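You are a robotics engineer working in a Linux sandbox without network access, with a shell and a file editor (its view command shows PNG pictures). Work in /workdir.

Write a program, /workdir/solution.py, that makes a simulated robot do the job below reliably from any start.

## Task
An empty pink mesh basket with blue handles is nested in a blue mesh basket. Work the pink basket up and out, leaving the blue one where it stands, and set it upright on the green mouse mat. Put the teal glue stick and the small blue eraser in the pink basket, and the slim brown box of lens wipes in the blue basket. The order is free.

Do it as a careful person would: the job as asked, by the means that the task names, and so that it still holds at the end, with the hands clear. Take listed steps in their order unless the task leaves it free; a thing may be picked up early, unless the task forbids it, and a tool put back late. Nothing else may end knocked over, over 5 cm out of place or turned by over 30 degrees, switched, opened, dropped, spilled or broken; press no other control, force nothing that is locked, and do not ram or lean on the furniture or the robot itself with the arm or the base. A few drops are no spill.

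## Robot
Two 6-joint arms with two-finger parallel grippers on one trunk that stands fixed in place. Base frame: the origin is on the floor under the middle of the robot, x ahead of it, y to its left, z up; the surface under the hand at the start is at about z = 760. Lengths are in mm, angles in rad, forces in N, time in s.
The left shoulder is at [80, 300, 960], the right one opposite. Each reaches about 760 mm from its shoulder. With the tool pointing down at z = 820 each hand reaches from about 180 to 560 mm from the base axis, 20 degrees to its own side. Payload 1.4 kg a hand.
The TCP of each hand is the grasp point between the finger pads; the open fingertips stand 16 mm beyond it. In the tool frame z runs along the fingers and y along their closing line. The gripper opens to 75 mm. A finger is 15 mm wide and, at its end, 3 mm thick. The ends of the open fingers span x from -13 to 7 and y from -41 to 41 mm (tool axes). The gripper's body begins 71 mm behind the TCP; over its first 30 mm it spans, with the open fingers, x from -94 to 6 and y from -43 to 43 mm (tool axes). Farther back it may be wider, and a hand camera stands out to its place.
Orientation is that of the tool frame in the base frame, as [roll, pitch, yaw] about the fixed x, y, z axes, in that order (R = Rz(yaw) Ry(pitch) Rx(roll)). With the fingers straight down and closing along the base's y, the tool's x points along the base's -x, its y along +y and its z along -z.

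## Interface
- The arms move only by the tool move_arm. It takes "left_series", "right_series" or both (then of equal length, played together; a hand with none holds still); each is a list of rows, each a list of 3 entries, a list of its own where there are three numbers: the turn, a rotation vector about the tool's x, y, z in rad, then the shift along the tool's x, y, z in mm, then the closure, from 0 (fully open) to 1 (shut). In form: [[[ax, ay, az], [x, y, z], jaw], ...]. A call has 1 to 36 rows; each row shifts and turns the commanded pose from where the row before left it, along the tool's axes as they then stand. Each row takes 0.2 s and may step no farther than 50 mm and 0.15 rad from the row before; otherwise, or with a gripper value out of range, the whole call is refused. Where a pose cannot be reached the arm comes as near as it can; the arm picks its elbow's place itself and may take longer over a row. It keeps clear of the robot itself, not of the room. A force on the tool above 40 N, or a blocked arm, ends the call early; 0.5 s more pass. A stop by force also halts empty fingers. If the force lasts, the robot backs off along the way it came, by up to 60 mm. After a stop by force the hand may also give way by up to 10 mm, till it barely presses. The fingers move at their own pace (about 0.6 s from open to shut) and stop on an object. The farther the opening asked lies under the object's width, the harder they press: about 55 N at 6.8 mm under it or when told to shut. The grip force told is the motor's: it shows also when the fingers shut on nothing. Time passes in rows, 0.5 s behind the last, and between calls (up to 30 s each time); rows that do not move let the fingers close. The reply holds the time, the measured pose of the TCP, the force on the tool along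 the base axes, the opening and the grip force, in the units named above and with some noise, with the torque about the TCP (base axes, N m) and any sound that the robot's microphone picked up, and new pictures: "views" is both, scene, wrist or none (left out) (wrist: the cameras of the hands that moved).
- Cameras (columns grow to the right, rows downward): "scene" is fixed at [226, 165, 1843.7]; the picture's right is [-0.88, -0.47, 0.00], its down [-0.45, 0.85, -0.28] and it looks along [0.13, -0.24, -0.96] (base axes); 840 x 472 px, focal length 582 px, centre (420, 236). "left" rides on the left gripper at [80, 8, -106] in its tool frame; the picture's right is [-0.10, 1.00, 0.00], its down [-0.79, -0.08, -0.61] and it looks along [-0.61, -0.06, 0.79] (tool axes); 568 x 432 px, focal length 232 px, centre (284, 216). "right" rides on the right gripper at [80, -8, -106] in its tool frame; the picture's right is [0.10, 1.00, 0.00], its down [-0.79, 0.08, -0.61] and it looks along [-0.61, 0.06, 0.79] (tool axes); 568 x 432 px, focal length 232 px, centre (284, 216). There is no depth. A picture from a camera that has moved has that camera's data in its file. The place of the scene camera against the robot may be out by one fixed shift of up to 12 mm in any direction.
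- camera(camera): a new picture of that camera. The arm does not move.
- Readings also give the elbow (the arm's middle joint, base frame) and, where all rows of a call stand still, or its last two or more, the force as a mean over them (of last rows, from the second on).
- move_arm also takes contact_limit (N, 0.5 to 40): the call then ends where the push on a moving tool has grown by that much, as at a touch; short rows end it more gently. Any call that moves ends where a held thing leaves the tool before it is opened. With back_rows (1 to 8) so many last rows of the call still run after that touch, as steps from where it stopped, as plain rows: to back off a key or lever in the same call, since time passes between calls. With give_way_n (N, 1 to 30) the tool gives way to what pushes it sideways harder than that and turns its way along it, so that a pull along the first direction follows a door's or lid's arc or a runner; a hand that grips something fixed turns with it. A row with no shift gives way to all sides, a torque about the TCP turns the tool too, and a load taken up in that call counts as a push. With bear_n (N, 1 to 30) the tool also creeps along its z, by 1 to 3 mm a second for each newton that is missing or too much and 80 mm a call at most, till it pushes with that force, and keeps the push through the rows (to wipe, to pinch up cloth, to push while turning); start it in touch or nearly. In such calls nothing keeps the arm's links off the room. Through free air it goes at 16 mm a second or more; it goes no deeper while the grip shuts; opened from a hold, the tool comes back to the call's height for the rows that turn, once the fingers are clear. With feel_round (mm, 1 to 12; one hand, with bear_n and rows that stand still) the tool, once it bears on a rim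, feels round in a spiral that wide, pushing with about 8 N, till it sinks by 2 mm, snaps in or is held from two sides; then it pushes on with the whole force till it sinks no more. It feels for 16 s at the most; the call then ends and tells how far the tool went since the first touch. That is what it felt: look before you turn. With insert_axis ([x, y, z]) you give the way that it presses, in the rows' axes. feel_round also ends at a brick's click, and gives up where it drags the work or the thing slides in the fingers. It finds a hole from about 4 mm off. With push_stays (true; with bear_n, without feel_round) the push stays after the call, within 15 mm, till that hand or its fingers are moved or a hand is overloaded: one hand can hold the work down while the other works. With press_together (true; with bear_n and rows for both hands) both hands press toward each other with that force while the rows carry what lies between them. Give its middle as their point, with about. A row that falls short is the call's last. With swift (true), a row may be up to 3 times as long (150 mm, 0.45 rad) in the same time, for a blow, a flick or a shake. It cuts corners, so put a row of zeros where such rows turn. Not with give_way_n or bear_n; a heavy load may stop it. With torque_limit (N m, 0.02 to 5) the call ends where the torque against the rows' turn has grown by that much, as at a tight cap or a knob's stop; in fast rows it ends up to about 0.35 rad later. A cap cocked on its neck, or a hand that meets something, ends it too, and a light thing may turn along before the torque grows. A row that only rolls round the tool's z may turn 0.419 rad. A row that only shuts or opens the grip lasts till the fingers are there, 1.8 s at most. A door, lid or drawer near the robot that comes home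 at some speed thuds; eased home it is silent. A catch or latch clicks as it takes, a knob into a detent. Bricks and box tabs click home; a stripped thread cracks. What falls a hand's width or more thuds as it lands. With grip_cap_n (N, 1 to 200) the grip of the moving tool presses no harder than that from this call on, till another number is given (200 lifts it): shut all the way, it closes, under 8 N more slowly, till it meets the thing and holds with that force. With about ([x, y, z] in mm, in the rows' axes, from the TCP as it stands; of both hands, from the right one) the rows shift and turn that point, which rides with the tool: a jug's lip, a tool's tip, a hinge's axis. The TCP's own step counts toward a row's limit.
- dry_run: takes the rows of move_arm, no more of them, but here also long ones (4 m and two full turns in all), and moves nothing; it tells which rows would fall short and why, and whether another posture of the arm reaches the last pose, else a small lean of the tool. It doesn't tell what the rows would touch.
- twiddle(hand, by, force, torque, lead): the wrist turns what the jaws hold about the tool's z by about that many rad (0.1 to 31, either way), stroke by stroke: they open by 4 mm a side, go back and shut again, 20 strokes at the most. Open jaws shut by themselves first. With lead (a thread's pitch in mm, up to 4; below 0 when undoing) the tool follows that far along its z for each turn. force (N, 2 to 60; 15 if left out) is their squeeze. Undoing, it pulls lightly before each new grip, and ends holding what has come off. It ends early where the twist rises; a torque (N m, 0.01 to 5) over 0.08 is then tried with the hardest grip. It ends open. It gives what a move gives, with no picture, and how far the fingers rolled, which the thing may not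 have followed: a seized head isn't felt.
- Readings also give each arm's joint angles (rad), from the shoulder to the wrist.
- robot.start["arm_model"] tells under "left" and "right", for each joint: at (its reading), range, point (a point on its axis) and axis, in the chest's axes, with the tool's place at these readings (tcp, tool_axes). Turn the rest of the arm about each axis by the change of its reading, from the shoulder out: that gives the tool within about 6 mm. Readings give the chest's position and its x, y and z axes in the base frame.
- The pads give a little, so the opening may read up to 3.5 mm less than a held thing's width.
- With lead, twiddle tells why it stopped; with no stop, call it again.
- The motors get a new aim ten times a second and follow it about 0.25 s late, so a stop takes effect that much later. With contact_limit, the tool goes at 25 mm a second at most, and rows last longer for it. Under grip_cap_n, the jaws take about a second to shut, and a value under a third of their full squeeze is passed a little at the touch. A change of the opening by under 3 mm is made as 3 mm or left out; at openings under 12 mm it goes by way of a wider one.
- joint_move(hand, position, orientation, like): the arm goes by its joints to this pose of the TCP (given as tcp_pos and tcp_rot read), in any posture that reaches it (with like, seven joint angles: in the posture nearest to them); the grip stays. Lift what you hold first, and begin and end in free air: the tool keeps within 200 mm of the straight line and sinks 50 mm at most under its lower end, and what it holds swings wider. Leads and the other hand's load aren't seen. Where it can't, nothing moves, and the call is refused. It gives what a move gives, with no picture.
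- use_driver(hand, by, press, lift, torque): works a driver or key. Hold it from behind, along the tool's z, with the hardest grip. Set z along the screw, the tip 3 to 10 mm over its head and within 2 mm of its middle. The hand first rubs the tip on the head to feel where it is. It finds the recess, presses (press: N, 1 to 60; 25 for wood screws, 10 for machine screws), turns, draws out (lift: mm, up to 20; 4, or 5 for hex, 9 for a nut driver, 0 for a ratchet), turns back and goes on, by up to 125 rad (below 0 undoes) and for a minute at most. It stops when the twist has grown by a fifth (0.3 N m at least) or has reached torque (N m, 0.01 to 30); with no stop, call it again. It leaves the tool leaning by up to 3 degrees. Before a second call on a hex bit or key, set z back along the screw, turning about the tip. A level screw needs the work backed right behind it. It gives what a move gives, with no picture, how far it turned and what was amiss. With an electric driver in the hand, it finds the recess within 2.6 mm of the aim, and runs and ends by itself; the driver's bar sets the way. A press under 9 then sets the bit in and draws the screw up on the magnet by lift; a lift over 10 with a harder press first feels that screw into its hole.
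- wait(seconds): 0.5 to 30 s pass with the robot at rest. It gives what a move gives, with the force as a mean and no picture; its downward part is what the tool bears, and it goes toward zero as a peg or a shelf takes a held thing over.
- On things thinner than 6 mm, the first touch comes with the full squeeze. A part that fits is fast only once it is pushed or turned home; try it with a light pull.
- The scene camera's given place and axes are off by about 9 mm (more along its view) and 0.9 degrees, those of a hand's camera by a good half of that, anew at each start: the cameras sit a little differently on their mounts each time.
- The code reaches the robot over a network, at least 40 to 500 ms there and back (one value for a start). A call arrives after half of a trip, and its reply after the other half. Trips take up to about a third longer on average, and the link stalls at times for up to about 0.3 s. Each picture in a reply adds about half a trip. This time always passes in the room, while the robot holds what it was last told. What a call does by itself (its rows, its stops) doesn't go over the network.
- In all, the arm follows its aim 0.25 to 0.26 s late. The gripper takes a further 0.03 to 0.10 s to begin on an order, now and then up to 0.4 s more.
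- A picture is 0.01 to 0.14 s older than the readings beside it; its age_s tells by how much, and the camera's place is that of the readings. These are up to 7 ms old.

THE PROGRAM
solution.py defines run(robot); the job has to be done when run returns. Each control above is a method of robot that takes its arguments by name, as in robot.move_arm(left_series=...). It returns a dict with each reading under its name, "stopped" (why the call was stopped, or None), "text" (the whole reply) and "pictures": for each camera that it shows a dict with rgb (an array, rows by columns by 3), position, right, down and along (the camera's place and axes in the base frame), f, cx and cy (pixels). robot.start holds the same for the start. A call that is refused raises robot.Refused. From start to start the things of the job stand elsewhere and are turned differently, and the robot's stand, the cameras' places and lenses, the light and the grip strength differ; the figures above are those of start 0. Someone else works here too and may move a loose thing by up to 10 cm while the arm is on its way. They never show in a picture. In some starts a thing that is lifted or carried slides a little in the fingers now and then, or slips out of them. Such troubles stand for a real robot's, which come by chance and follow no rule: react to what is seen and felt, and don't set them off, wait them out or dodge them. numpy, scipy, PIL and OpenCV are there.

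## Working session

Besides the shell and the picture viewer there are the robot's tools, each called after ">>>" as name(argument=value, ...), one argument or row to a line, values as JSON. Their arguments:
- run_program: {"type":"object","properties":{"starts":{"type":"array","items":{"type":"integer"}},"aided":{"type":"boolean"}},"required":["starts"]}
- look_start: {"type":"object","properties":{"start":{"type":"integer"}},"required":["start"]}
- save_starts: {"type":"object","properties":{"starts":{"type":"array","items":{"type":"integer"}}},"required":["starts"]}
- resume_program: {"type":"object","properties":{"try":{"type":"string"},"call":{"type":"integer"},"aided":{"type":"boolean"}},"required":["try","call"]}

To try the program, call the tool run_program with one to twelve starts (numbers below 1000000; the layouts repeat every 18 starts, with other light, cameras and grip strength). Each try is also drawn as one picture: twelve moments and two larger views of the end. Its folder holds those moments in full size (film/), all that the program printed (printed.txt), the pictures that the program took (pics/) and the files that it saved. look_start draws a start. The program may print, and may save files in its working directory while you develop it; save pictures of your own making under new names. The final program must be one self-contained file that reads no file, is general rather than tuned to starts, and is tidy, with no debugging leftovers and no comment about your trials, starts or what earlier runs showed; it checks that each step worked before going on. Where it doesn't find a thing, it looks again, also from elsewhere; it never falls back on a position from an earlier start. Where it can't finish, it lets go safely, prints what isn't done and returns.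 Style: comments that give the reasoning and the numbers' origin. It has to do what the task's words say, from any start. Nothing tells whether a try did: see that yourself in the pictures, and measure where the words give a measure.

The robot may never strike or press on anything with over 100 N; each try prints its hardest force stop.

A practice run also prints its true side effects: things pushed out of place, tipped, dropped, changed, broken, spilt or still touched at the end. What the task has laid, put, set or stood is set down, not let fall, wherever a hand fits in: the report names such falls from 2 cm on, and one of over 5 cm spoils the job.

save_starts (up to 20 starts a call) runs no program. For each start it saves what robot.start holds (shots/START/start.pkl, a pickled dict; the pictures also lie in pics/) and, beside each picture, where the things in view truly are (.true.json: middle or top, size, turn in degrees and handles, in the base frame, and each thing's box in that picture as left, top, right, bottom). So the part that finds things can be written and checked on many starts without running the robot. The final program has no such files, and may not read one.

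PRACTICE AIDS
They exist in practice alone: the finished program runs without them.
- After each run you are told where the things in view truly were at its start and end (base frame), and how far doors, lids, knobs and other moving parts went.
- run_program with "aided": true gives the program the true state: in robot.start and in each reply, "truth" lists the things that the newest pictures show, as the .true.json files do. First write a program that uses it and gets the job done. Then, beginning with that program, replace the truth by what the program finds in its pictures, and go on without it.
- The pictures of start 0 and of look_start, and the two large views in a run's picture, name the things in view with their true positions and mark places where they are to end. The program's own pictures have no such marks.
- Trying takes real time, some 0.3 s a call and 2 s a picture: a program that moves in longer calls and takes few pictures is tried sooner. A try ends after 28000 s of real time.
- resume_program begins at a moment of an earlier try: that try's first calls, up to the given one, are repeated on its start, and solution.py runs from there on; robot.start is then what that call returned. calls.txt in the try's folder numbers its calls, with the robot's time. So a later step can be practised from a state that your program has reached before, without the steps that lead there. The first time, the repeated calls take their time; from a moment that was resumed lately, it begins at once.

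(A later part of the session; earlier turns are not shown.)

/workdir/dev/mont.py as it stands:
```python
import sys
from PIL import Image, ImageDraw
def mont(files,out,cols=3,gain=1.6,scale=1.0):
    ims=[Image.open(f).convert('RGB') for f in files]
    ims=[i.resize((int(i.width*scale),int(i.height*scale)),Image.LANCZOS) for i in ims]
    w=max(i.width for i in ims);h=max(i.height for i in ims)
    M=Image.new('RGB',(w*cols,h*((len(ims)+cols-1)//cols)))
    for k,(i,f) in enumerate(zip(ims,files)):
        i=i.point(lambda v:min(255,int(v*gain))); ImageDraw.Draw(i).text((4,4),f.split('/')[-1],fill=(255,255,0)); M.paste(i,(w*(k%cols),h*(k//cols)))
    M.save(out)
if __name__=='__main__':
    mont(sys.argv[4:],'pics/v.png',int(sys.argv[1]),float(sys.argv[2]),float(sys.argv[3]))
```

```bash
cd /workdir && sed -n 1,60p runs/008_start0/dev.txt | cut -c1-230
```

```text
  [2s #1] r 4r  tool [ 396.9 -300.8  914.2] open 75.0 F [0.2, 0.5, -1.9]  
  [6s #2] r 19r  tool [ 201.2 -597.4  935.7] open 75.0 F [2.6, -4.4, 0.4]  
  [7s #3] l 4r  tool [394.1 300.5 914.1] open 75.0 F [0.0, -0.3, -2.0]  
  [12s #4] l 18r  tool [201.4 597.2 936. ] open 75.0 F [3.6, 4.3, 1.4]  
  V1 scene: gree q0.98/1.0 [ 570 -280  760]; blue q0.97/1.0 [515   0 760]; box  q0.87/1.0 e[26 1 0]1d; eras q0.84/1.0 e[28 -1 0]-0d; glue q0.87/1.0 e[28 -1 0] 
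MOVE pink basket
  PLAN blue basket 9.2 r [511 -79 874] h0 p20 r14 | 8.3 r [509 -79 873] h0 p28 r14
  [20s #6] r 28r  tool [492.2 -98.7 977. ] open 75.0 F [3.1, 0.8, 2.4]  
  [21s #7] r 3r  tool [491.9 -98.6 977.6] open 40.0 F [-4.8, -2.5, -2.4]  
      fit blue basket q 0.85 maha 28.2 [ 7.8 -3.6 -1.3] [-0.6  2.1 -1.1] [-8.3 -5.3] 0.3
  V2 right: gree q0.97/0.5 e[19 0 -1]-0d; blue q0.85/0.9 e[14 1 0]1d; box  q0.93/0.4 e[15 2 0]1d 
  [23s #9] r 6r  tool [501.7 -78.  909.6] open 40.0 F [5.3, 1.9, 1.6]  
  [24s #10] r 1r  tool [500.2 -78.  919.2] open 40.0 F [7.2, 2.2, 1.2]  
  V3 right: gree q0.98/0.7 e[17 1 -1]0d; blue q0.76/1.0 e[13 0 0]1d 
  descend: want [498 -78 874] h1 p20 r14 off [ 2.7 -1.6 43.6] [0.  0.4 0.5]
  [26s #12] r 4r c tool [497.4 -77.7 903.1] open 40.0 F [6.3, 1.4, 0.2]  
  [27s #13] r 4r c tool [497.1 -76.7 890.3] open 40.0 F [3.3, 1.0, 1.0]  
  [29s #14] r 5r c tool [500.1 -76.9 882.3] open 40.0 F [0.3, 1.3, 2.7]  
  at grip: want [498 -78 874] h1 p20 r14 off [1.8 1.4 8.7] [ 0.5 -1.1 -0. ]
  X4 pink bask [490   0 839] y-90 t0; glue stic [ 392 -314  808] y148 t0; blue eras [ 371 -192  768] y50 t0; lens wipe [505 225 768] y-71 t0; blue bask [490   0 799] y-90 t0 
  [33s #16] r 3r g tool [500.  -77.1 882. ] open 3.6 F [-0.3, -0.4, 0.3]  
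  [37s #17] r 16r  tool [498.4 -79.  952.1] open 3.6 F [1.7, 1.1, -2.4]  
  [38s #18] r 3r  tool [499.9 -77.4 963.7] open 3.6 F [6.8, 2.5, 0.5]  
  lifted: want [498 -78 874] h1 p20 r14 off [ 1.6  0.9 90.1] [-0.2 -0.7 -0.1]
  X5 pink bask [492   2 921] y-91 t1; glue stic [ 392 -314  808] y148 t0; blue eras [ 371 -192  768] y50 t0; lens wipe [505 225 768] y-71 t0; blue bask [487   1 799] y-91 t0 held e[9 1 0]2d tilt1
  place: want [ 555 -359  844] h0 p20 r14 off [-55.5 281.9 120.1] [-0.2 -0.7  0.3]
  [43s #20] r 19r  tool [ 552.3 -357.7  969.5] open 3.6 F [-4.6, 1.1, -1.1]  
  [44s #21] r 2r  tool [ 554.8 -358.1  964.8] open 3.6 F [-3.0, 1.2, -0.6]  
    load pink basket q 0.37 [-8.3  2.3  2.8] [-1.7  4.2 -2.8] tilt 3 e[ 20 -14 -5]4d tilt4
      fit green mouse mat q 0.99 maha 35.7 [-2.5  7.4  4.3] [ 1.5  0.3 -0.5] [-4.4 -6.4] -0.5
  V6 right: gree q0.99/0.4 e[ 15 -17 -1]0d; blue q0.32/0.3 NO; pink q0.37/0.8 NO 
  place: want [ 475 -295  844] h-90 p20 r14 off [ 75.  -62.2 126.2] [ 0.7 -1.4 89.7]
  [51s #23] r 33r  tool [ 473.2 -295.9  957.5] open 3.6 F [4.5, 0.2, 1.5]  
  [52s #24] r 1r  tool [ 473.5 -296.   963.7] open 3.6 F [5.6, 0.7, 1.1]  
    load pink basket q 0.55 [-2.4 -0.1 -0.2] [-1.3  2.5 -0.8] tilt 2 e[ 8 -11 9]2d tilt1
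  V7 right: gree q1.00/0.4 e[11 -6 -1]-1d; pink q0.55/0.8 NO; glue q0.94/1.0 e[ 9 -5 0] 
  place: want [ 548 -367  844] h-1 p20 r14 off [-74.2  72.2 113. ] [ -0.4  -0.3 -89.9]
  [60s #26] r 32r  tool [ 544.9 -368.8  975. ] open 3.6 F [-3.0, 1.2, -1.4]  
  [60s #27] r 1r  tool [ 548.3 -367.5  962.4] open 3.6 F [-7.8, 2.3, -3.6]  
    load pink basket q 0.27 [-6.3  1.4 15.2] [ 7.6 -0.5 -1.6] tilt 8 e[ 17 -5 -16]-1d tilt2
  V8 right: gree q0.99/0.4 e[ 9 -9 -1]-1d; blue q0.44/0.3 NO; pink q0.27/0.9 NO 
  place: want [ 546 -370  844] h-1 p20 r14 off [  0.1   5.3 124.4] [ 0.8 -0.2 -0.1]
  [62s #29] r 1r  tool [ 547.4 -367.4  966.6] open 3.6 F [-6.4, 1.5, -2.3]  
  [64s #30] r 15r c tool [ 547.  -369.7  933.7] open 3.6 F [5.2, -1.6, 1.1] STOP row 7 (right hand): touch 
  [66s #31] r 7r c tool [ 544.8 -370.9  907.6] open 3.6 F [8.0, -2.5, 1.5]  
  [68s #32] r 10r c tool [ 546.3 -370.   873. ] open 3.6 F [4.8, -1.6, -0.7]  
  [70s #33] r 5r c tool [ 548.9 -370.8  863.6] open 3.6 F [-4.5, -0.1, 0.7]  
  [72s #34] r 6r c tool [ 546.  -369.9  844.2] open 3.6 F [-1.2, -0.1, 3.1]  
  down: want [ 546 -370  844] h-1 p20 r14 off [ 0.2 -0.1  0.6] [-0.1 -0.2  0. ]
  X9 pink bask [ 545 -277  804] y-91 t2; glue stic [ 392 -314  808] y148 t0; blue eras [ 371 -192  768] y50 t0; lens wipe [505 225 768] y-71 t0 held e[ 5 -12 -2]-0d tilt2
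  [74s #36] r 3r  tool [ 545.9 -369.9  843.3] open 32.4 F [-1.3, 0.3, 1.5]  
  [76s #37] r 9r  tool [ 544.2 -368.   887.2] open 32.4 F [-1.5, -0.3, -2.3]  
  [77s #38] r 3r  tool [ 546.4 -369.6  904.1] open 32.4 F [1.3, -0.1, -0.8]  
  V10 right: blue q0.79/0.5 [500  -3 760]; pink q0.37/1.0 NO -pink
MOVE pink basket
  [83s #40] r 21r  tool [ 199.7 -597.4  934.1] open 32.4 F [3.2, -4.7, 0.4]  
  V11 scene: gree q0.66/1.0 [ 547 -285  760]; blue q1.00/1.0 [498  -2 760]; pink q0.83/1.0 e[ 8 -7 0]-1d; box  q0.88/1.0 e[16 -2 0]-0d; eras q0.84/1.0 e[ 7 -2 0]-2d; glue q0.87/1.0 e[ 5 -3 0] 
  PLAN pink basket 10.5 r [ 545 -361  836] h-2 p20 r14 | 9.9 r [ 551 -204  836] h-2 p20 r-14
  [88s #42] r 20r  tool [ 523.9 -381.5  939.7] open 32.4 F [-6.7, 2.7, -3.0]  
  [89s #43] r 3r  tool [ 524.2 -381.2  940. ] open 39.6 F [0.3, 0.2, 0.8]  
```

```bash
cd /workdir && sed -n 103,260p runs/008_start0/dev.txt | cut -c1-200 | grep -v '^  \[.*[0-9]r  tool' 
```

```text
MOVE eraser
  V23 scene: gree q0.66/1.0 [ 542 -288  760]; blue q1.00/1.0 [496  -4 760]; pink q0.81/1.0 e[ 4 -9 0]-2d; box  q0.87/1.0 e[16 -4 0]-1d; eras q0.85/1.0 e[ 4 -3 0]-2d; glue q0.86/1.0 e[ 0 -4 0] 
  PLAN eraser 4.8 r [ 369 -190  780] h-42 p30 r0 | 4.3 r [ 370 -191  780] h-42 p22 r-0
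  V24 right: gree q0.97/0.7 e[-1 -5 -1]-2d; blue q0.70/0.6 e[ 9 -5 0]-1d; pink q0.38/0.8 NO; eras q0.91/1.0 e[1 0 0]-3d; glue q0.90/0.5 e[-3 -4 0] 
  V25 right: gree q0.99/0.6 e[-2 -5 -1]-2d; blue q0.73/0.6 e[ 8 -5 0]-1d; pink q0.29/0.6 NO; eras q0.86/0.9 e[1 0 0]-3d; glue q0.92/0.4 e[-2 -4 0] 
  descend: want [ 367 -187  780] h-43 p30 r-0 off [ 3.4  4.2 53.7] [-0.1 -1.4  0.3]
  [177s #77] r 6r c tool [ 367.3 -187.1  810.2] open 48.4 F [1.3, 0.5, 1.3]  
  [178s #78] r 4r c tool [ 366.2 -188.1  794.6] open 48.4 F [0.0, 0.6, 2.4]  
  [180s #79] r 4r c tool [ 366.  -186.9  780.1] open 48.4 F [-0.3, -0.5, 2.7]  
  at grip: want [ 367 -187  780] h-43 p30 r-0 off [-0.5 -0.3 -0.3] [ 0.   0.3 -0.3]
  X26 pink bask [ 545 -276  802] y-91 t0; glue stic [ 392 -314  808] y148 t0; blue eras [ 371 -192  768] y50 t0; lens wipe [505 225 768] y-71 t0; blue bask [487   1 799] y-91 t0 
  [183s #81] r 3r g tool [ 365.3 -186.   779. ] open 25.2 F [1.1, -0.1, 2.4]  
  lifted: want [ 367 -187  780] h-43 p30 r-0 off [ -2.   -0.2 121.1] [ 0.1  0.4 -0. ]
  X27 pink bask [ 545 -276  802] y-91 t0; glue stic [ 392 -314  808] y148 t0; blue eras [ 369 -193  883] y49 t0; lens wipe [505 225 768] y-71 t0; blue bask [487   1 799] y-91 t0 held e[2 0 7]-2d
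  place: want [ 544 -298  784] h-3 p30 r0 off [-179.4  111.7  117.5] [ -0.    0.4 -39.6]
    load eraser q 0.87 [ 1.2 -0.8  5.1] [0.4 0.8 0.9] tilt 1 e[ 4 -11 -3]-2d tilt1
  V28 right: pink q0.49/0.7 e[ 1 -10 0]-2d; eras q0.87/0.8 NO 
  place: want [ 544 -271  789] h-2 p31 r-0 off [ -1. -22. 112.] [ 0.4  1.3 -0.5]
  [201s #90] r 13r c tool [ 544.3 -270.8  863.7] open 25.2 F [-0.3, -0.6, 1.8]  
  [204s #91] r 13r c tool [ 540.2 -271.   811.4] open 25.2 F [-3.1, -0.5, 0.4]  
  [206s #92] r 4r c tool [ 545.2 -270.9  800.1] open 25.2 F [-2.5, -0.2, 1.5]  
  [207s #93] r 4r c tool [ 543.6 -271.4  783.5] open 25.2 F [-6.2, -0.7, 2.2]  
  down: want [ 544 -271  789] h-2 p31 r-0 off [ 0.1 -0.4 -5.4] [ 0.2  0.1 -0. ]
  X29 pink bask [ 545 -276  802] y-91 t0; glue stic [ 392 -314  808] y148 t0; blue eras [ 552 -266  774] y89 t2; lens wipe [505 225 768] y-71 t0 held e[ 3 -7 -6]-2d tilt2
  V30 right: blue q0.56/0.5 NO; pink q0.49/0.8 e[ 1 -9 0]-3d; eras q0.74/1.0 e[ 7 -9 0]-1d 
MOVE glue stick
  PLAN glue stick 12.7 r [ 382 -318  843] h0 p30 r0 | 12.6 r [ 382 -316  843] h-15 p30 r0
      fit green mouse mat q 0.95 maha 25.2 [-4.1  4.  -8.4] [0.3 0.2 0.2] [-0.6 -3.6] 0.6
  V31 right: gree q0.95/0.7 e[-3 -9 -1]-1d; blue q0.80/0.9 e[ 4 -5 0]-1d; pink q0.53/0.7 e[ 1 -13 0]-3d; glue q0.94/1.0 e[-4 -5 0] 
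  V32 right: gree q0.98/0.7 e[-4 -9 -1]-1d; blue q0.74/0.7 e[ 3 -6 0]-1d; pink q0.54/0.6 e[ 4 -14 0]-3d; glue q0.93/1.0 e[-4 -5 0] 
  descend: want [ 380 -319  843] h-2 p30 r0 off [-0.6  0.1 51.2] [ 0.4 -0.8  1.7]
  [224s #104] r 6r c tool [ 381.  -320.6  872.8] open 46.2 F [0.1, -0.5, 1.0]  
  [226s #105] r 4r c tool [ 378.1 -318.9  856.3] open 46.2 F [-0.3, -0.2, 1.6]  
  [227s #106] r 4r c tool [ 380.  -319.3  843.4] open 46.2 F [-0.5, 0.5, 3.1]  
  at grip: want [ 380 -319  843] h-2 p30 r0 off [ 0.2 -0.3  0.5] [-0.  -0.1 -0.1]
  X33 pink bask [ 545 -276  802] y-91 t0; glue stic [ 392 -314  808] y148 t0; blue eras [ 552 -266  773] y89 t0; lens wipe [505 225 768] y-71 t0; blue bask [487   1 799] y-91 t0 
  [230s #108] r 3r g tool [ 377.9 -319.6  840.4] open 24.0 F [-1.7, 0.0, 0.2]  
SETBACK the glue stick slipped out of the fingers
MOVE glue stick
      fit pink basket q 0.78 maha 22.7 [-0.9 -0.5  0.9] [ 0. -0.  0.] [-4.4  1.8] 0.3
  V34 scene: gree q0.96/0.7 [ 537 -290  760]; blue q0.99/1.0 [493  -5 760]; pink q0.82/1.0 e[ 0 -12 0]-2d; box  q0.86/1.0 e[14 -5 0]-1d; eras q0.82/1.0 e[ 0 -12 0]-1d; glue q0.87/1.0 e[-5 -6 0] 
  PLAN glue stick 13.3 r [ 375 -322  843] h0 p30 r0 | 12.9 r [ 375 -320  843] h-15 p30 r0
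  V35 right: gree q0.98/0.7 e[ -4 -10 -1]-2d; blue q0.81/0.8 e[ 5 -6 0]-1d; pink q0.55/0.8 e[ 1 -14 0]-2d; glue q0.94/1.0 e[-5 -6 0] 
  V36 right: gree q0.99/0.7 e[ -5 -11 -1]-2d; blue q0.75/0.7 e[ 4 -6 0]-2d; pink q0.59/0.6 e[ 3 -14 0]-2d; glue q0.93/1.0 e[-5 -6 0] 
  descend: want [ 375 -322  843] h-1 p30 r0 off [ 2.8 -1.7 51.8] [-0.  -1.1  0.6]
  [251s #117] r 6r c tool [ 374.3 -321.5  872.7] open 46.2 F [-0.6, -0.7, 1.8]  
  [252s #118] r 4r c tool [ 373.9 -321.9  856.3] open 46.2 F [0.1, 0.0, 2.7]  
  [254s #119] r 4r c tool [ 375.2 -322.1  842.8] open 46.2 F [-0.4, -1.0, 2.0]  
  at grip: want [ 375 -322  843] h-1 p30 r0 off [ 0.4 -0.2 -0.1] [0.1 0.1 0. ]
  X37 pink bask [ 545 -276  802] y-91 t0; glue stic [ 388 -316  808] y151 t0; blue eras [ 552 -266  773] y89 t0; lens wipe [505 225 768] y-71 t0; blue bask [487   1 799] y-91 t0 
  [256s #121] r 3r g tool [ 374.9 -321.9  841.7] open 24.2 F [0.8, -0.8, 1.4]  
  lifted: want [ 375 -322  843] h-1 p30 r0 off [  0.6  -0.6 122.2] [-0.4 -0.1 -0.5]
  X38 pink bask [ 545 -276  802] y-91 t0; glue stic [ 389 -317  929] y151 t0; blue eras [ 552 -266  773] y89 t0; lens wipe [505 225 768] y-71 t0; blue bask [487   1 799] y-91 t0 held e[-6 -6 3]
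  place: want [ 522 -319  847] h-4 p30 r-0 off [-146.6   -3.6  118.4] [-0.4 -0.1  2.2]
    load glue stick q 0.68 [ 0.8 -0.5  3.5] [ 1.  10.4 -0.7] tilt 10 e[-5 -8 -4] tilt1
  V39 right: blue q0.67/0.5 NO; pink q0.92/0.6 e[ 0 -13 0]-2d; eras q0.98/0.9 e[ 2 -13 0]-2d; glue q0.68/0.7 NO 
  place: want [ 512 -318  848] h-3 p40 r1 off [ 16.5  -6.8 123.6] [-0.6  9.5 -0.9]
  [274s #130] r 14r c tool [ 514.2 -317.2  924.3] open 24.0 F [1.8, 0.9, 1.9]  
  [278s #131] r 15r c tool [ 511.2 -317.4  872.7] open 24.0 F [-1.7, -0.8, 1.6]  
  [279s #132] r 4r c tool [ 513.5 -317.8  858.1] open 24.0 F [-2.8, 0.4, 1.2]  
  [281s #133] r 4r c tool [ 513.8 -317.6  847.5] open 24.0 F [-1.6, -0.5, 2.0]  
  down: want [ 512 -318  848] h-3 p40 r1 off [ 1.6  0.3 -0.4] [ 0.  -0.4  0.3]
  X40 pink bask [ 545 -276  802] y-91 t0; glue stic [ 527 -305  815] y151 t10; blue eras [ 552 -266  773] y89 t0; lens wipe [505 225 768] y-71 t0; blue bask [487   1 799] y-91 t0 held e[ 2 -13 -2] til
  V41 right: pink q0.43/1.0 NO; eras q0.21/1.0 NO; glue q0.92/1.0 e[ 2 -12 0] 
MOVE box of lens wipes
  PLAN box of lens wipes -2.4 l [516 225 780] h-72 p22 r-0 | -3.3 l [517 223 780] h-72 p15 r-0
      fit box of lens wipes q 0.81 maha 20.3 [8.9 1.  2. ] [ 0.6 -1.4 -3.3] [-6.5  2.1] 1.3
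  V42 left: blue q0.71/0.6 e[ 2 -5 0]-2d; pink q0.46/0.5 NO; box  q0.81/0.9 e[ 7 -4 0]-0d 
  V43 left: blue q0.81/0.4 e[ 2 -5 0]-2d; pink q0.12/0.4 NO; box  q0.93/0.7 e[ 7 -3 0]-0d 
  descend: want [510 228 780] h-71 p22 r0 off [ 4.4 -2.6 53.6] [ 1.7 -1.1 -0.6]
  [305s #145] l 6r c tool [509.1 223.6 809.4] open 58.0 F [-1.4, -0.1, 3.7]  
  [306s #146] l 4r c tool [509.7 228.5 794.3] open 58.0 F [-4.0, -0.7, 1.9]  
  [308s #147] l 4r c tool [509.8 228.1 780.2] open 58.0 F [0.4, 0.1, 2.1]  
  at grip: want [510 228 780] h-71 p22 r0 off [-0.3  0.1 -0.2] [0.1 0.  0.2]
  X44 pink bask [ 545 -276  802] y-91 t0; glue stic [ 536 -304  814] y152 t0; blue eras [ 552 -266  773] y89 t0; lens wipe [505 225 768] y-71 t0; blue bask [487   1 799] y-91 t0 
  [311s #149] l 3r g tool [509.8 227.8 778.5] open 35.2 F [-1.5, -1.8, 1.4]  
  lifted: want [510 228 780] h-71 p22 r0 off [ -0.5  -0.1 120.9] [-0.3 -0.   0.1]
  X45 pink bask [ 545 -276  802] y-91 t0; glue stic [ 536 -304  814] y152 t0; blue eras [ 552 -266  773] y89 t0; lens wipe [503 224 890] y-71 t0; blue bask [487   1 799] y-91 t0 held e[ 9 -2 1]-0d
  place: want [490   2 782] h-93 p22 r0 off [ 20.  225.8 119.8] [-0.3  0.1 21.9]
    load box of lens wipes q 0.78 [ 0.4 -0.5 -1.2] [-0.3  1.6  0.1] tilt 2 e[ 3 -2 3]-1d tilt1
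  V46 left: blue q0.67/0.7 e[ 4 -3 0]-1d; pink q0.70/0.4 e[ -1 -13 0]-1d; box  q0.78/0.7 NO 
  place: want [486 301 777] h-0 p24 r-0 off [   2.9 -301.2  115.3] [  1.2   0.5 -93.1]
    load box of lens wipes q 0.69 [ 8.5  0.6 12.5] [ 0.  18.4 -0.8] tilt 18 e[ 7 1 -17]-0d tilt2
  V47 left: blue q0.69/0.6 e[ 4 -3 0]-1d; box  q0.69/0.9 NO 
  place: want [481 300 790] h-1 p42 r0 off [  4.8   2.4 111.9] [-1.4 19.   0.6]
  [339s #162] l 15r c tool [484.4 301.2 864.4] open 35.2 F [2.2, 0.0, 1.9]  
  [342s #163] l 13r c tool [481.2 300.1 816.4] open 35.2 F [-0.8, 0.4, 2.3]  
  [344s #164] l 4r c tool [479.8 300.  799.3] open 35.2 F [-0.7, 0.8, 2.2]  
  [345s #165] l 4r c tool [484.  299.3 789.1] open 35.2 F [0.1, 0.9, 4.2]  
  down: want [481 300 790] h-1 p42 r0 off [ 2.9 -0.7 -1.2] [ 0.2 -0.8 -0.1]
  X48 pink bask [ 545 -276  802] y-91 t0; glue stic [ 536 -304  814] y152 t0; blue eras [ 552 -266  773] y89 t0; lens wipe [482 300 785] y0 t18; blue bask [487   1 799] y-91 t0 held e[ 12 -1 -18]-0d t
  V49 left: blue q0.51/0.6 e[ 4 -3 0]-1d; box  q0.93/0.8 e[ 2 -1 0]-1d 
SETBACK there is no room to set the box of lens wipes down
MOVE box of lens wipes
  PLAN box of lens wipes -0.4 l [481 299 780] h-1 p22 r0 | -1.4 l [482 299 780] h-1 p15 r0
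  V50 left: blue q0.73/0.6 e[ 4 -3 0]-1d; box  q0.87/1.0 e[ 7 -1 0]-1d 
  V51 left: blue q0.67/0.6 e[ 4 -3 0]-1d; box  q0.78/0.9 e[7 0 0]-1d 
  descend: want [486 300 780] h-1 p22 r0 off [-2.4 -2.8 44.9] [ 0.4  0.6 -0.4]
  [361s #176] l 4r c tool [487.  299.  811.1] open 58.0 F [-4.5, 0.0, 1.6]  
  [363s #177] l 5r c tool [487.4 300.  798. ] open 58.0 F [0.9, -1.7, 2.1]  
  [365s #178] l 5r c tool [483.8 300.  778.4] open 58.0 F [-0.8, 0.6, 1.5]  
  at grip: want [486 300 780] h-1 p22 r0 off [-2.   0.1 -2. ] [-0.2  0.2  0.1]
  X52 pink bask [ 545 -276  802] y-91 t0; glue stic [ 536 -304  814] y152 t0; blue eras [ 552 -266  773] y89 t0; lens wipe [485 300 768] y0 t0; blue bask [487   1 799] y-91 t0 
  [368s #180] l 3r g tool [483.7 300.  777.8] open 35.4 F [-2.2, 0.4, 1.7]  
  lifted: want [486 300 780] h-1 p22 r0 off [ -1.8   0.3 121.2] [-0.2  0.5  0.2]
  X53 pink bask [ 545 -276  802] y-91 t0; glue stic [ 536 -304  814] y152 t0; blue eras [ 552 -266  773] y89 t0; lens wipe [485 300 891] y0 t0; blue bask [487   1 799] y-91 t0 held e[7 0 1]-1d
  place: want [491   6 781] h-92 p22 r-0 off [ -7.4 294.3 120.9] [ 0.2  0.5 90.7]
```

```bash
cd /workdir && sed -n 153,160p runs/008_start0/dev.txt | cut -c1-260; echo ......; sed -n 260,466p runs/008_start0/dev.txt | cut -c1-170 | grep -v '^  \[.*[0-9]r  tool' | grep -v 'at grip\|descend\|lifted' | head -120
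```

```text
  at grip: want [ 380 -319  843] h-2 p30 r0 off [ 0.2 -0.3  0.5] [-0.  -0.1 -0.1]
  X33 pink bask [ 545 -276  802] y-91 t0; glue stic [ 392 -314  808] y148 t0; blue eras [ 552 -266  773] y89 t0; lens wipe [505 225 768] y-71 t0; blue bask [487   1 799] y-91 t0 
  [230s #108] r 3r g tool [ 377.9 -319.6  840.4] open 24.0 F [-1.7, 0.0, 0.2]  
  [234s #109] r 22r  tool [ 377.  -318.3  910.6] open 0.0 F [-0.2, -0.7, 0.7] STOP row 13 (right hand): the held thing left the tool; the commanded pose is now the measured one 
SETBACK the glue stick slipped out of the fingers
MOVE glue stick
  [239s #110] r 20r  tool [ 200.6 -599.9  941.6] open 0.0 F [-0.4, 2.1, -0.6]  
      fit pink basket q 0.78 maha 22.7 [-0.9 -0.5  0.9] [ 0. -0.  0.] [-4.4  1.8] 0.3
......
  place: want [491   6 781] h-92 p22 r-0 off [ -7.4 294.3 120.9] [ 0.2  0.5 90.7]
    load box of lens wipes q 0.70 [13.3  1.8 18.9] [-1.9 28.4 -2. ] tilt 29 e[ 6 6 -21]2d tilt2
  V54 left: gree q0.71/0.3 [ 535 -286  760]; blue q0.59/0.8 e[ 4 -3 0]-1d; pink q0.72/0.5 e[ -2 -15 0]-2d; box  q0.70/0.9 NO 
  place: want [474 299 795] h-3 p50 r-0 off [  19.  -295.9  101.4] [ 24.   20.3 -87.1]
    load box of lens wipes q 0.64 [3.5 0.6 4.4] [-0.5  4.6 -0.8] tilt 5 e[ 17 2 -27]2d tilt27
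  V55 left: blue q0.47/0.6 e[ 4 -3 0]-1d; box  q0.64/0.9 NO 
  place: want [473 299 795] h-3 p50 r-0 off [  0.    1.2 122.1] [-1.   0.8  0.2]
  [401s #194] l 15r c tool [474.9 300.2 867.8] open 35.4 F [0.0, 0.3, 2.6]  
  [404s #195] l 12r c tool [473.4 299.5 821.9] open 35.4 F [0.1, -0.5, 2.0]  
  [406s #196] l 5r c tool [472.2 299.3 803.6] open 35.4 F [-0.8, 0.6, 1.8]  
  [407s #197] l 4r c tool [475.  298.7 794.5] open 35.4 F [-0.5, 0.0, 3.0]  
  down: want [473 299 795] h-3 p50 r-0 off [ 2.  -0.5 -0.6] [ 0.  -0.4  0.1]
  X56 pink bask [ 545 -276  802] y-91 t0; glue stic [ 536 -304  814] y152 t0; blue eras [ 552 -266  773] y89 t0; lens wipe [478 300 792] y-2 t25; blue bask [487   1 799] 
  V57 left: blue q0.50/0.6 e[ 4 -3 0]-1d; box  q0.92/0.7 e[ 4 -1 0]-1d 
SETBACK there is no room to set the box of lens wipes down
MOVE box of lens wipes
  PLAN box of lens wipes -0.5 l [481 299 780] h-3 p22 r0 | -1.4 l [483 299 780] h-3 p15 r-0
  V58 left: blue q0.70/0.6 e[ 4 -3 0]-1d; box  q0.88/1.0 e[ 8 -2 0]-1d 
  V59 left: blue q0.61/0.6 e[ 4 -3 0]-1d; box  q0.79/0.9 e[ 8 -2 0]-1d 
  [424s #208] l 5r c tool [488.1 297.6 812.8] open 58.4 F [-0.9, 0.1, 2.1]  
  [426s #209] l 5r c tool [485.8 297.9 793.2] open 58.4 F [0.3, 0.4, 1.6]  
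  [427s #210] l 4r c tool [485.3 297.9 781.1] open 58.4 F [0.0, -0.8, 2.0]  
  X60 pink bask [ 545 -276  802] y-91 t0; glue stic [ 536 -304  814] y152 t0; blue eras [ 552 -266  773] y89 t0; lens wipe [483 300 768] y-2 t0; blue bask [487   1 799] y
  [430s #212] l 3r g tool [484.4 297.5 779. ] open 35.0 F [-0.8, -0.5, 1.9]  
  X61 pink bask [ 545 -276  802] y-91 t0; glue stic [ 536 -304  814] y152 t0; blue eras [ 552 -266  773] y89 t0; lens wipe [483 297 888] y-2 t0; blue bask [487   1 799] y
  place: want [491   4 782] h-92 p22 r-0 off [ -6.2 292.9 121.3] [-0.5  0.  89.3]
    load box of lens wipes q 0.87 [ 2.8 -0.5  8.9] [-0.1  2.9  0. ] tilt 2 e[ 3 -3 0]-1d tilt3
  V62 left: blue q0.72/0.7 e[ 4 -3 0]-1d; pink q0.74/0.5 e[ -2 -15 0]-2d; box  q0.87/0.8 NO 
  place: want [492   6 791] h-92 p25 r-0 off [  1.2  -4.9 115.1] [ 1.9 -1.4 -0.2]
  [450s #221] l 15r c tool [492.3   7.  902.9] open 34.6 F [4.2, -2.2, 0.4] STOP row 3 (left hand): touch 
  [451s #222] l 12r c tool [492.1   5.9 882.5] open 34.6 F [11.4, -5.1, 2.7] STOP row 5 (left hand): touch 
  [452s #223] l 8r c tool [491.4   6.8 876.8] open 34.6 F [-5.8, 2.3, -0.8] STOP row 2 (left hand): touch 
  [454s #224] l 15r c tool [492.    6.7 872.9] open 34.6 F [-0.7, 0.5, 0.1] STOP row 3 (left hand): touch 
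  down: want [492   6 791] h-92 p25 r-0 off [ 0.1  0.3 82. ] [-0.3 -0.2  0.1]
  X63 pink bask [ 545 -276  802] y-91 t0; glue stic [ 536 -304  814] y152 t0; blue eras [ 552 -266  773] y89 t0; lens wipe [485   1 855] y-91 t1; blue bask [487   1 799] 
  place: want [492   6 791] h-92 p25 r-0 off [ 0.1  0.3 82. ] [-0.3 -0.2  0.1]
    load box of lens wipes q 0.84 [-0.3 -0.   1. ] [-0.1  0.1 -0. ] tilt 0 e[ 5 -4 -2]-1d
  V64 left: blue q0.79/0.6 e[ 4 -2 0]-1d; pink q0.78/0.4 e[ -2 -15 0]-2d; box  q0.84/0.8 NO 
  place: want [492   8 792] h-92 p25 r-0 off [ -1.1  -2.4 117.2] [-0.1 -0.1 -0. ]
  [462s #232] l 15r c tool [491.3   7.3 893.1] open 34.6 F [-0.6, 0.2, -1.4] STOP row 5 (left hand): touch 
  [463s #233] l 10r c tool [493.3   8.2 890.2] open 34.6 F [3.8, -3.6, 0.6] STOP row 3 (left hand): touch 
  down: want [492   8 792] h-92 p25 r-0 off [ 1.1  0.5 98.7] [0.3 0.5 0.2]
  X65 pink bask [ 545 -276  802] y-91 t0; glue stic [ 536 -304  814] y152 t0; blue eras [ 552 -266  773] y89 t0; lens wipe [487   3 872] y-91 t1; blue bask [487   1 799] 
  place: want [492   8 792] h-92 p25 r-0 off [ 1.1  0.5 98.7] [0.3 0.5 0.2]
    load box of lens wipes q 0.83 [1.4 0.1 2. ] [-0.1  1.9  0. ] tilt 2 e[ 3 -5 -2]-1d tilt2
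  V66 left: blue q0.76/0.7 e[ 4 -3 0]-1d; pink q0.76/0.5 e[ -2 -15 0]-2d; box  q0.83/0.8 NO 
  place: want [482 301 791] h-0 p27 r-0 off [  11.7 -292.4  121.8] [  1.9   0.6 -91.8]
    load box of lens wipes q 0.75 [11.1  1.1 14. ] [-0.8 21.2 -0.9] tilt 22 e[ 9 0 -17]1d tilt2
  V67 left: blue q0.67/0.6 e[ 5 -3 0]-1d; box  q0.75/0.9 NO 
  place: want [472 300 803] h-1 p48 r-0 off [ 10.1   4.1 110.4] [ 0.4 22.3  1.5]
  [486s #244] l 15r c tool [471.3 300.1 875.3] open 34.6 F [-0.2, 0.6, 1.5]  
  [488s #245] l 12r c tool [471.  300.5 827.9] open 34.6 F [-1.4, -0.7, 3.0]  
  [490s #246] l 4r c tool [473.2 300.  814.1] open 34.6 F [0.1, -0.2, 2.0]  
  [491s #247] l 4r c tool [473.5 299.7 800.5] open 34.6 F [0.2, -0.7, 2.5]  
  down: want [472 300 803] h-1 p48 r-0 off [ 1.8 -0.4 -2.9] [ 0.1 -0.6 -0.1]
  X68 pink bask [ 545 -276  802] y-91 t0; glue stic [ 536 -304  814] y152 t0; blue eras [ 552 -266  773] y89 t0; lens wipe [478 300 785] y0 t17; blue bask [487   1 799] y
  V69 left: blue q0.49/0.6 e[ 4 -3 0]-1d; box  q0.90/0.7 e[ 5 -1 0]-1d 
SETBACK the box of lens wipes did not get down to its place
MOVE box of lens wipes
  PLAN box of lens wipes -0.5 l [481 299 780] h-1 p22 r0 | -1.4 l [483 299 780] h-1 p15 r-0
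  V70 left: blue q0.66/0.6 e[ 4 -3 0]-1d; box  q0.89/1.0 e[ 8 -2 0]-1d 
  V71 left: blue q0.70/0.6 e[ 4 -3 0]-1d; box  q0.81/0.9 e[ 9 -1 0]-1d 
  [508s #258] l 5r c tool [485.8 298.4 811.2] open 57.6 F [2.2, -0.4, 0.5]  
  [510s #259] l 5r c tool [485.4 298.6 796.4] open 57.6 F [-0.9, -1.2, 1.7]  
  [511s #260] l 5r c tool [484.2 298.6 780.6] open 57.6 F [-0.8, 0.2, 1.8]  
  X72 pink bask [ 545 -276  802] y-91 t0; glue stic [ 536 -304  814] y152 t0; blue eras [ 552 -266  773] y89 t0; lens wipe [482 300 768] y0 t0; blue bask [487   1 799] y-
  [514s #262] l 3r g tool [483.7 298.7 779.1] open 35.0 F [-2.1, -0.9, 1.3]  
  X73 pink bask [ 545 -276  802] y-91 t0; glue stic [ 536 -304  814] y152 t0; blue eras [ 552 -266  773] y89 t0; lens wipe [482 298 891] y0 t0; blue bask [487   1 799] y-
  place: want [492   5 782] h-92 p22 r0 off [ -8.1 293.5 121.9] [ 0.   0.1 90.6]
    load box of lens wipes q 0.84 [ 1.5 -0.4  6.5] [-0.2  2.2 -0.2] tilt 4 e[ 5 -4 -1]-2d tilt5
  V74 left: blue q0.66/0.8 e[ 5 -3 0]-1d; pink q0.77/0.4 e[ -2 -16 0]-2d; box  q0.84/0.7 NO 
  place: want [492   7 788] h-92 p24 r-0 off [  2.3  -1.8 113.8] [-0.4 -4.5  0.4]
  [534s #271] l 14r c tool [491.9   6.3 892.7] open 34.8 F [-2.5, 0.5, 0.4] STOP row 4 (left hand): touch 
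  [535s #272] l 10r c tool [491.8   6.3 885.7] open 34.8 F [-0.8, 0.6, -1.2] STOP row 2 (left hand): touch 
  [536s #273] l 9r c tool [492.6   7.4 884.7] open 34.8 F [-4.7, 1.9, -2.3] STOP row 3 (left hand): touch 
  down: want [492   7 788] h-92 p24 r-0 off [ 0.2  0.6 96.4] [ 0.2  0.7 -0.1]
  X75 pink bask [ 545 -276  802] y-91 t0; glue stic [ 536 -304  814] y152 t0; blue eras [ 552 -266  773] y89 t0; lens wipe [485   0 870] y-91 t1; blue bask [487   1 799] 
  place: want [492   7 788] h-92 p24 r-0 off [ 0.2  0.6 96.4] [ 0.2  0.7 -0.1]
    load box of lens wipes q 0.82 [-0.4 -0.1  0.6] [-0.2 -0.2  0.1] tilt 0 e[ 5 -4 -2]-1d
  V76 left: blue q0.72/0.7 e[ 5 -3 0]-1d; pink q0.77/0.4 e[ -2 -16 0]-2d; box  q0.82/0.8 NO 
  place: want [493   8 789] h-92 p24 r-0 off [ -0.8  -1.5 117.6] [-0.3 -0.4 -0.3]
  [548s #282] l 15r c tool [493.    7.2 902.7] open 34.8 F [-4.4, 1.2, -1.9] STOP row 7 (left hand): touch 
  down: want [493   8 789] h-92 p24 r-0 off [  0.3  -0.4 114. ] [-2.1 -3.2  0.1]
  X77 pink bask [ 545 -276  802] y-91 t0; glue stic [ 536 -304  814] y152 t0; blue eras [ 552 -266  773] y89 t0; lens wipe [487   1 888] y-91 t3; blue bask [487   1 799] 
  place: want [493   8 789] h-92 p24 r-0 off [  0.3  -0.4 114. ] [-2.1 -3.2  0.1]
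    load box of lens wipes q 0.88 [-0.2  0.   0.2] [ 0.2 -0.1 -0.1] tilt 4 e[ 6 -4 -2]-1d tilt3
  V78 left: blue q0.75/0.7 e[ 5 -2 0]-1d; pink q0.76/0.4 e[ -1 -16 0]-2d; box  q0.88/0.8 NO 
  place: want [482 301 786] h-0 p24 r-0 off [   9.5 -293.9  119. ] [  0.7  -4.  -92. ]
    load box of lens wipes q 0.76 [ 7.6  0.8 11.7] [-0.3 17.  -0.8] tilt 17 e[ 11 0 -16]-0d
  V79 left: blue q0.67/0.6 e[ 5 -2 0]-1d; box  q0.76/0.8 NO 
  place: want [476 300 796] h-1 p41 r-0 off [  5.9   2.7 112.2] [-0.6 17.8  0.7]
  [566s #292] l 15r c tool [478.9 301.  870.2] open 34.8 F [1.1, 0.6, 1.6]  
  [569s #293] l 12r c tool [475.5 299.7 819.9] open 34.8 F [-0.3, 0.2, 1.1]  
  [571s #294] l 4r c tool [477.9 299.8 808. ] open 34.8 F [-1.2, 0.2, 1.6]  
  [572s #295] l 4r c tool [478.  299.5 794.8] open 34.8 F [-0.6, 1.7, 2.7]  
  down: want [476 300 796] h-1 p41 r-0 off [ 1.8 -0.6 -1.4] [ 0.1 -0.8 -0. ]
  X80 pink bask [ 545 -276  802] y-91 t0; glue stic [ 536 -304  814] y152 t0; blue eras [ 552 -266  773] y89 t0; lens wipe [480 300 785] y0 t17; blue bask [487   1 799] y
  V81 left: blue q0.46/0.6 e[ 5 -3 0]-1d; box  q0.92/0.8 e[ 6 -1 0]-1d 
SETBACK the box of lens wipes did not get down to its place
MOVE box of lens wipes
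  PLAN box of lens wipes -0.5 l [483 299 780] h-1 p22 r0 | -1.4 l [485 299 780] h-1 p15 r0
  V82 left: blue q0.68/0.6 e[ 5 -3 0]-1d; box  q0.87/1.0 e[10 -1 0]-1d 
  V83 left: blue q0.74/0.6 e[ 5 -3 0]-1d; box  q0.85/0.9 e[10 -1 0]-1d 
  [588s #306] l 5r c tool [488.  299.  811.3] open 57.8 F [-1.3, 0.0, 1.2]  
  [590s #307] l 5r c tool [490.1 300.5 796.9] open 57.8 F [-0.1, -1.5, 2.4]  
  [591s #308] l 5r c tool [485.1 299.  777.1] open 57.8 F [-2.2, -1.3, 1.4]  
  X84 pink bask [ 545 -276  802] y-91 t0; glue stic [ 536 -304  814] y152 t0; blue eras [ 552 -266  773] y89 t0; lens wipe [483 300 768] y0 t0; blue bask [487   1 799] y-
  [594s #310] l 3r g tool [485.4 299.4 776.1] open 35.2 F [-1.8, -0.3, 0.5]  
  X85 pink bask [ 545 -276  802] y-91 t0; glue stic [ 536 -304  814] y152 t0; blue eras [ 552 -266  773] y89 t0; lens wipe [484 300 890] y0 t0; blue bask [487   1 799] y-
  place: want [493   6 779] h-92 p22 r0 off [ -6.4 294.3 120.9] [-0.1  0.3 90.3]
    load box of lens wipes q 0.66 [14.1 -0.1 17.5] [-0.4 27.4 -0.5] tilt 26 e[ 7 2 -22]1d tilt5
  V86 left: blue q0.59/0.8 e[ 5 -3 0]-1d; pink q0.81/0.4 e[ -2 -17 0]-2d; box  q0.66/0.9 NO 
  place: want [493   6 797] h-93 p49 r-0 off [  2.5   0.8 102.8] [25.  -4.7  1.6]
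  [616s #319] l 15r c tool [496.8   5.3 877.9] open 35.2 F [-0.4, -0.3, 0.7]  
  [620s #320] l 15r c tool [492.5   5.2 823.3] open 35.2 F [-1.5, -0.2, 1.4]  
  [622s #321] l 5r c tool [492.3   5.4 807.5] open 35.2 F [0.2, 1.3, 1.6]  
  [623s #322] l 4r c tool [493.9   4.8 796.8] open 35.2 F [-1.4, 0.6, 2.3]  
  down: want [493   6 797] h-93 p49 r-0 off [ 1.1 -1.1 -0. ] [-0.1  0.1 -0. ]
  X87 pink bask [ 545 -276  802] y-91 t0; glue stic [ 536 -304  814] y152 t0; blue eras [ 552 -266  773] y89 t0; lens wipe [485  -3 795] y-91 t25; blue bask [487   1 799]
  V88 left: blue q0.43/0.5 NO; pink q0.37/0.6 NO; box  q0.57/0.7 NO; glue q0.73/0.8 e[ 1 -18 0] -box 
```

```bash
cd /workdir && python3 dev/mont.py 3 1.0 0.9 runs/008_start0/v{006,007,010,028,039,046,047,030,041}.jpg
```

```text
(no output)
```

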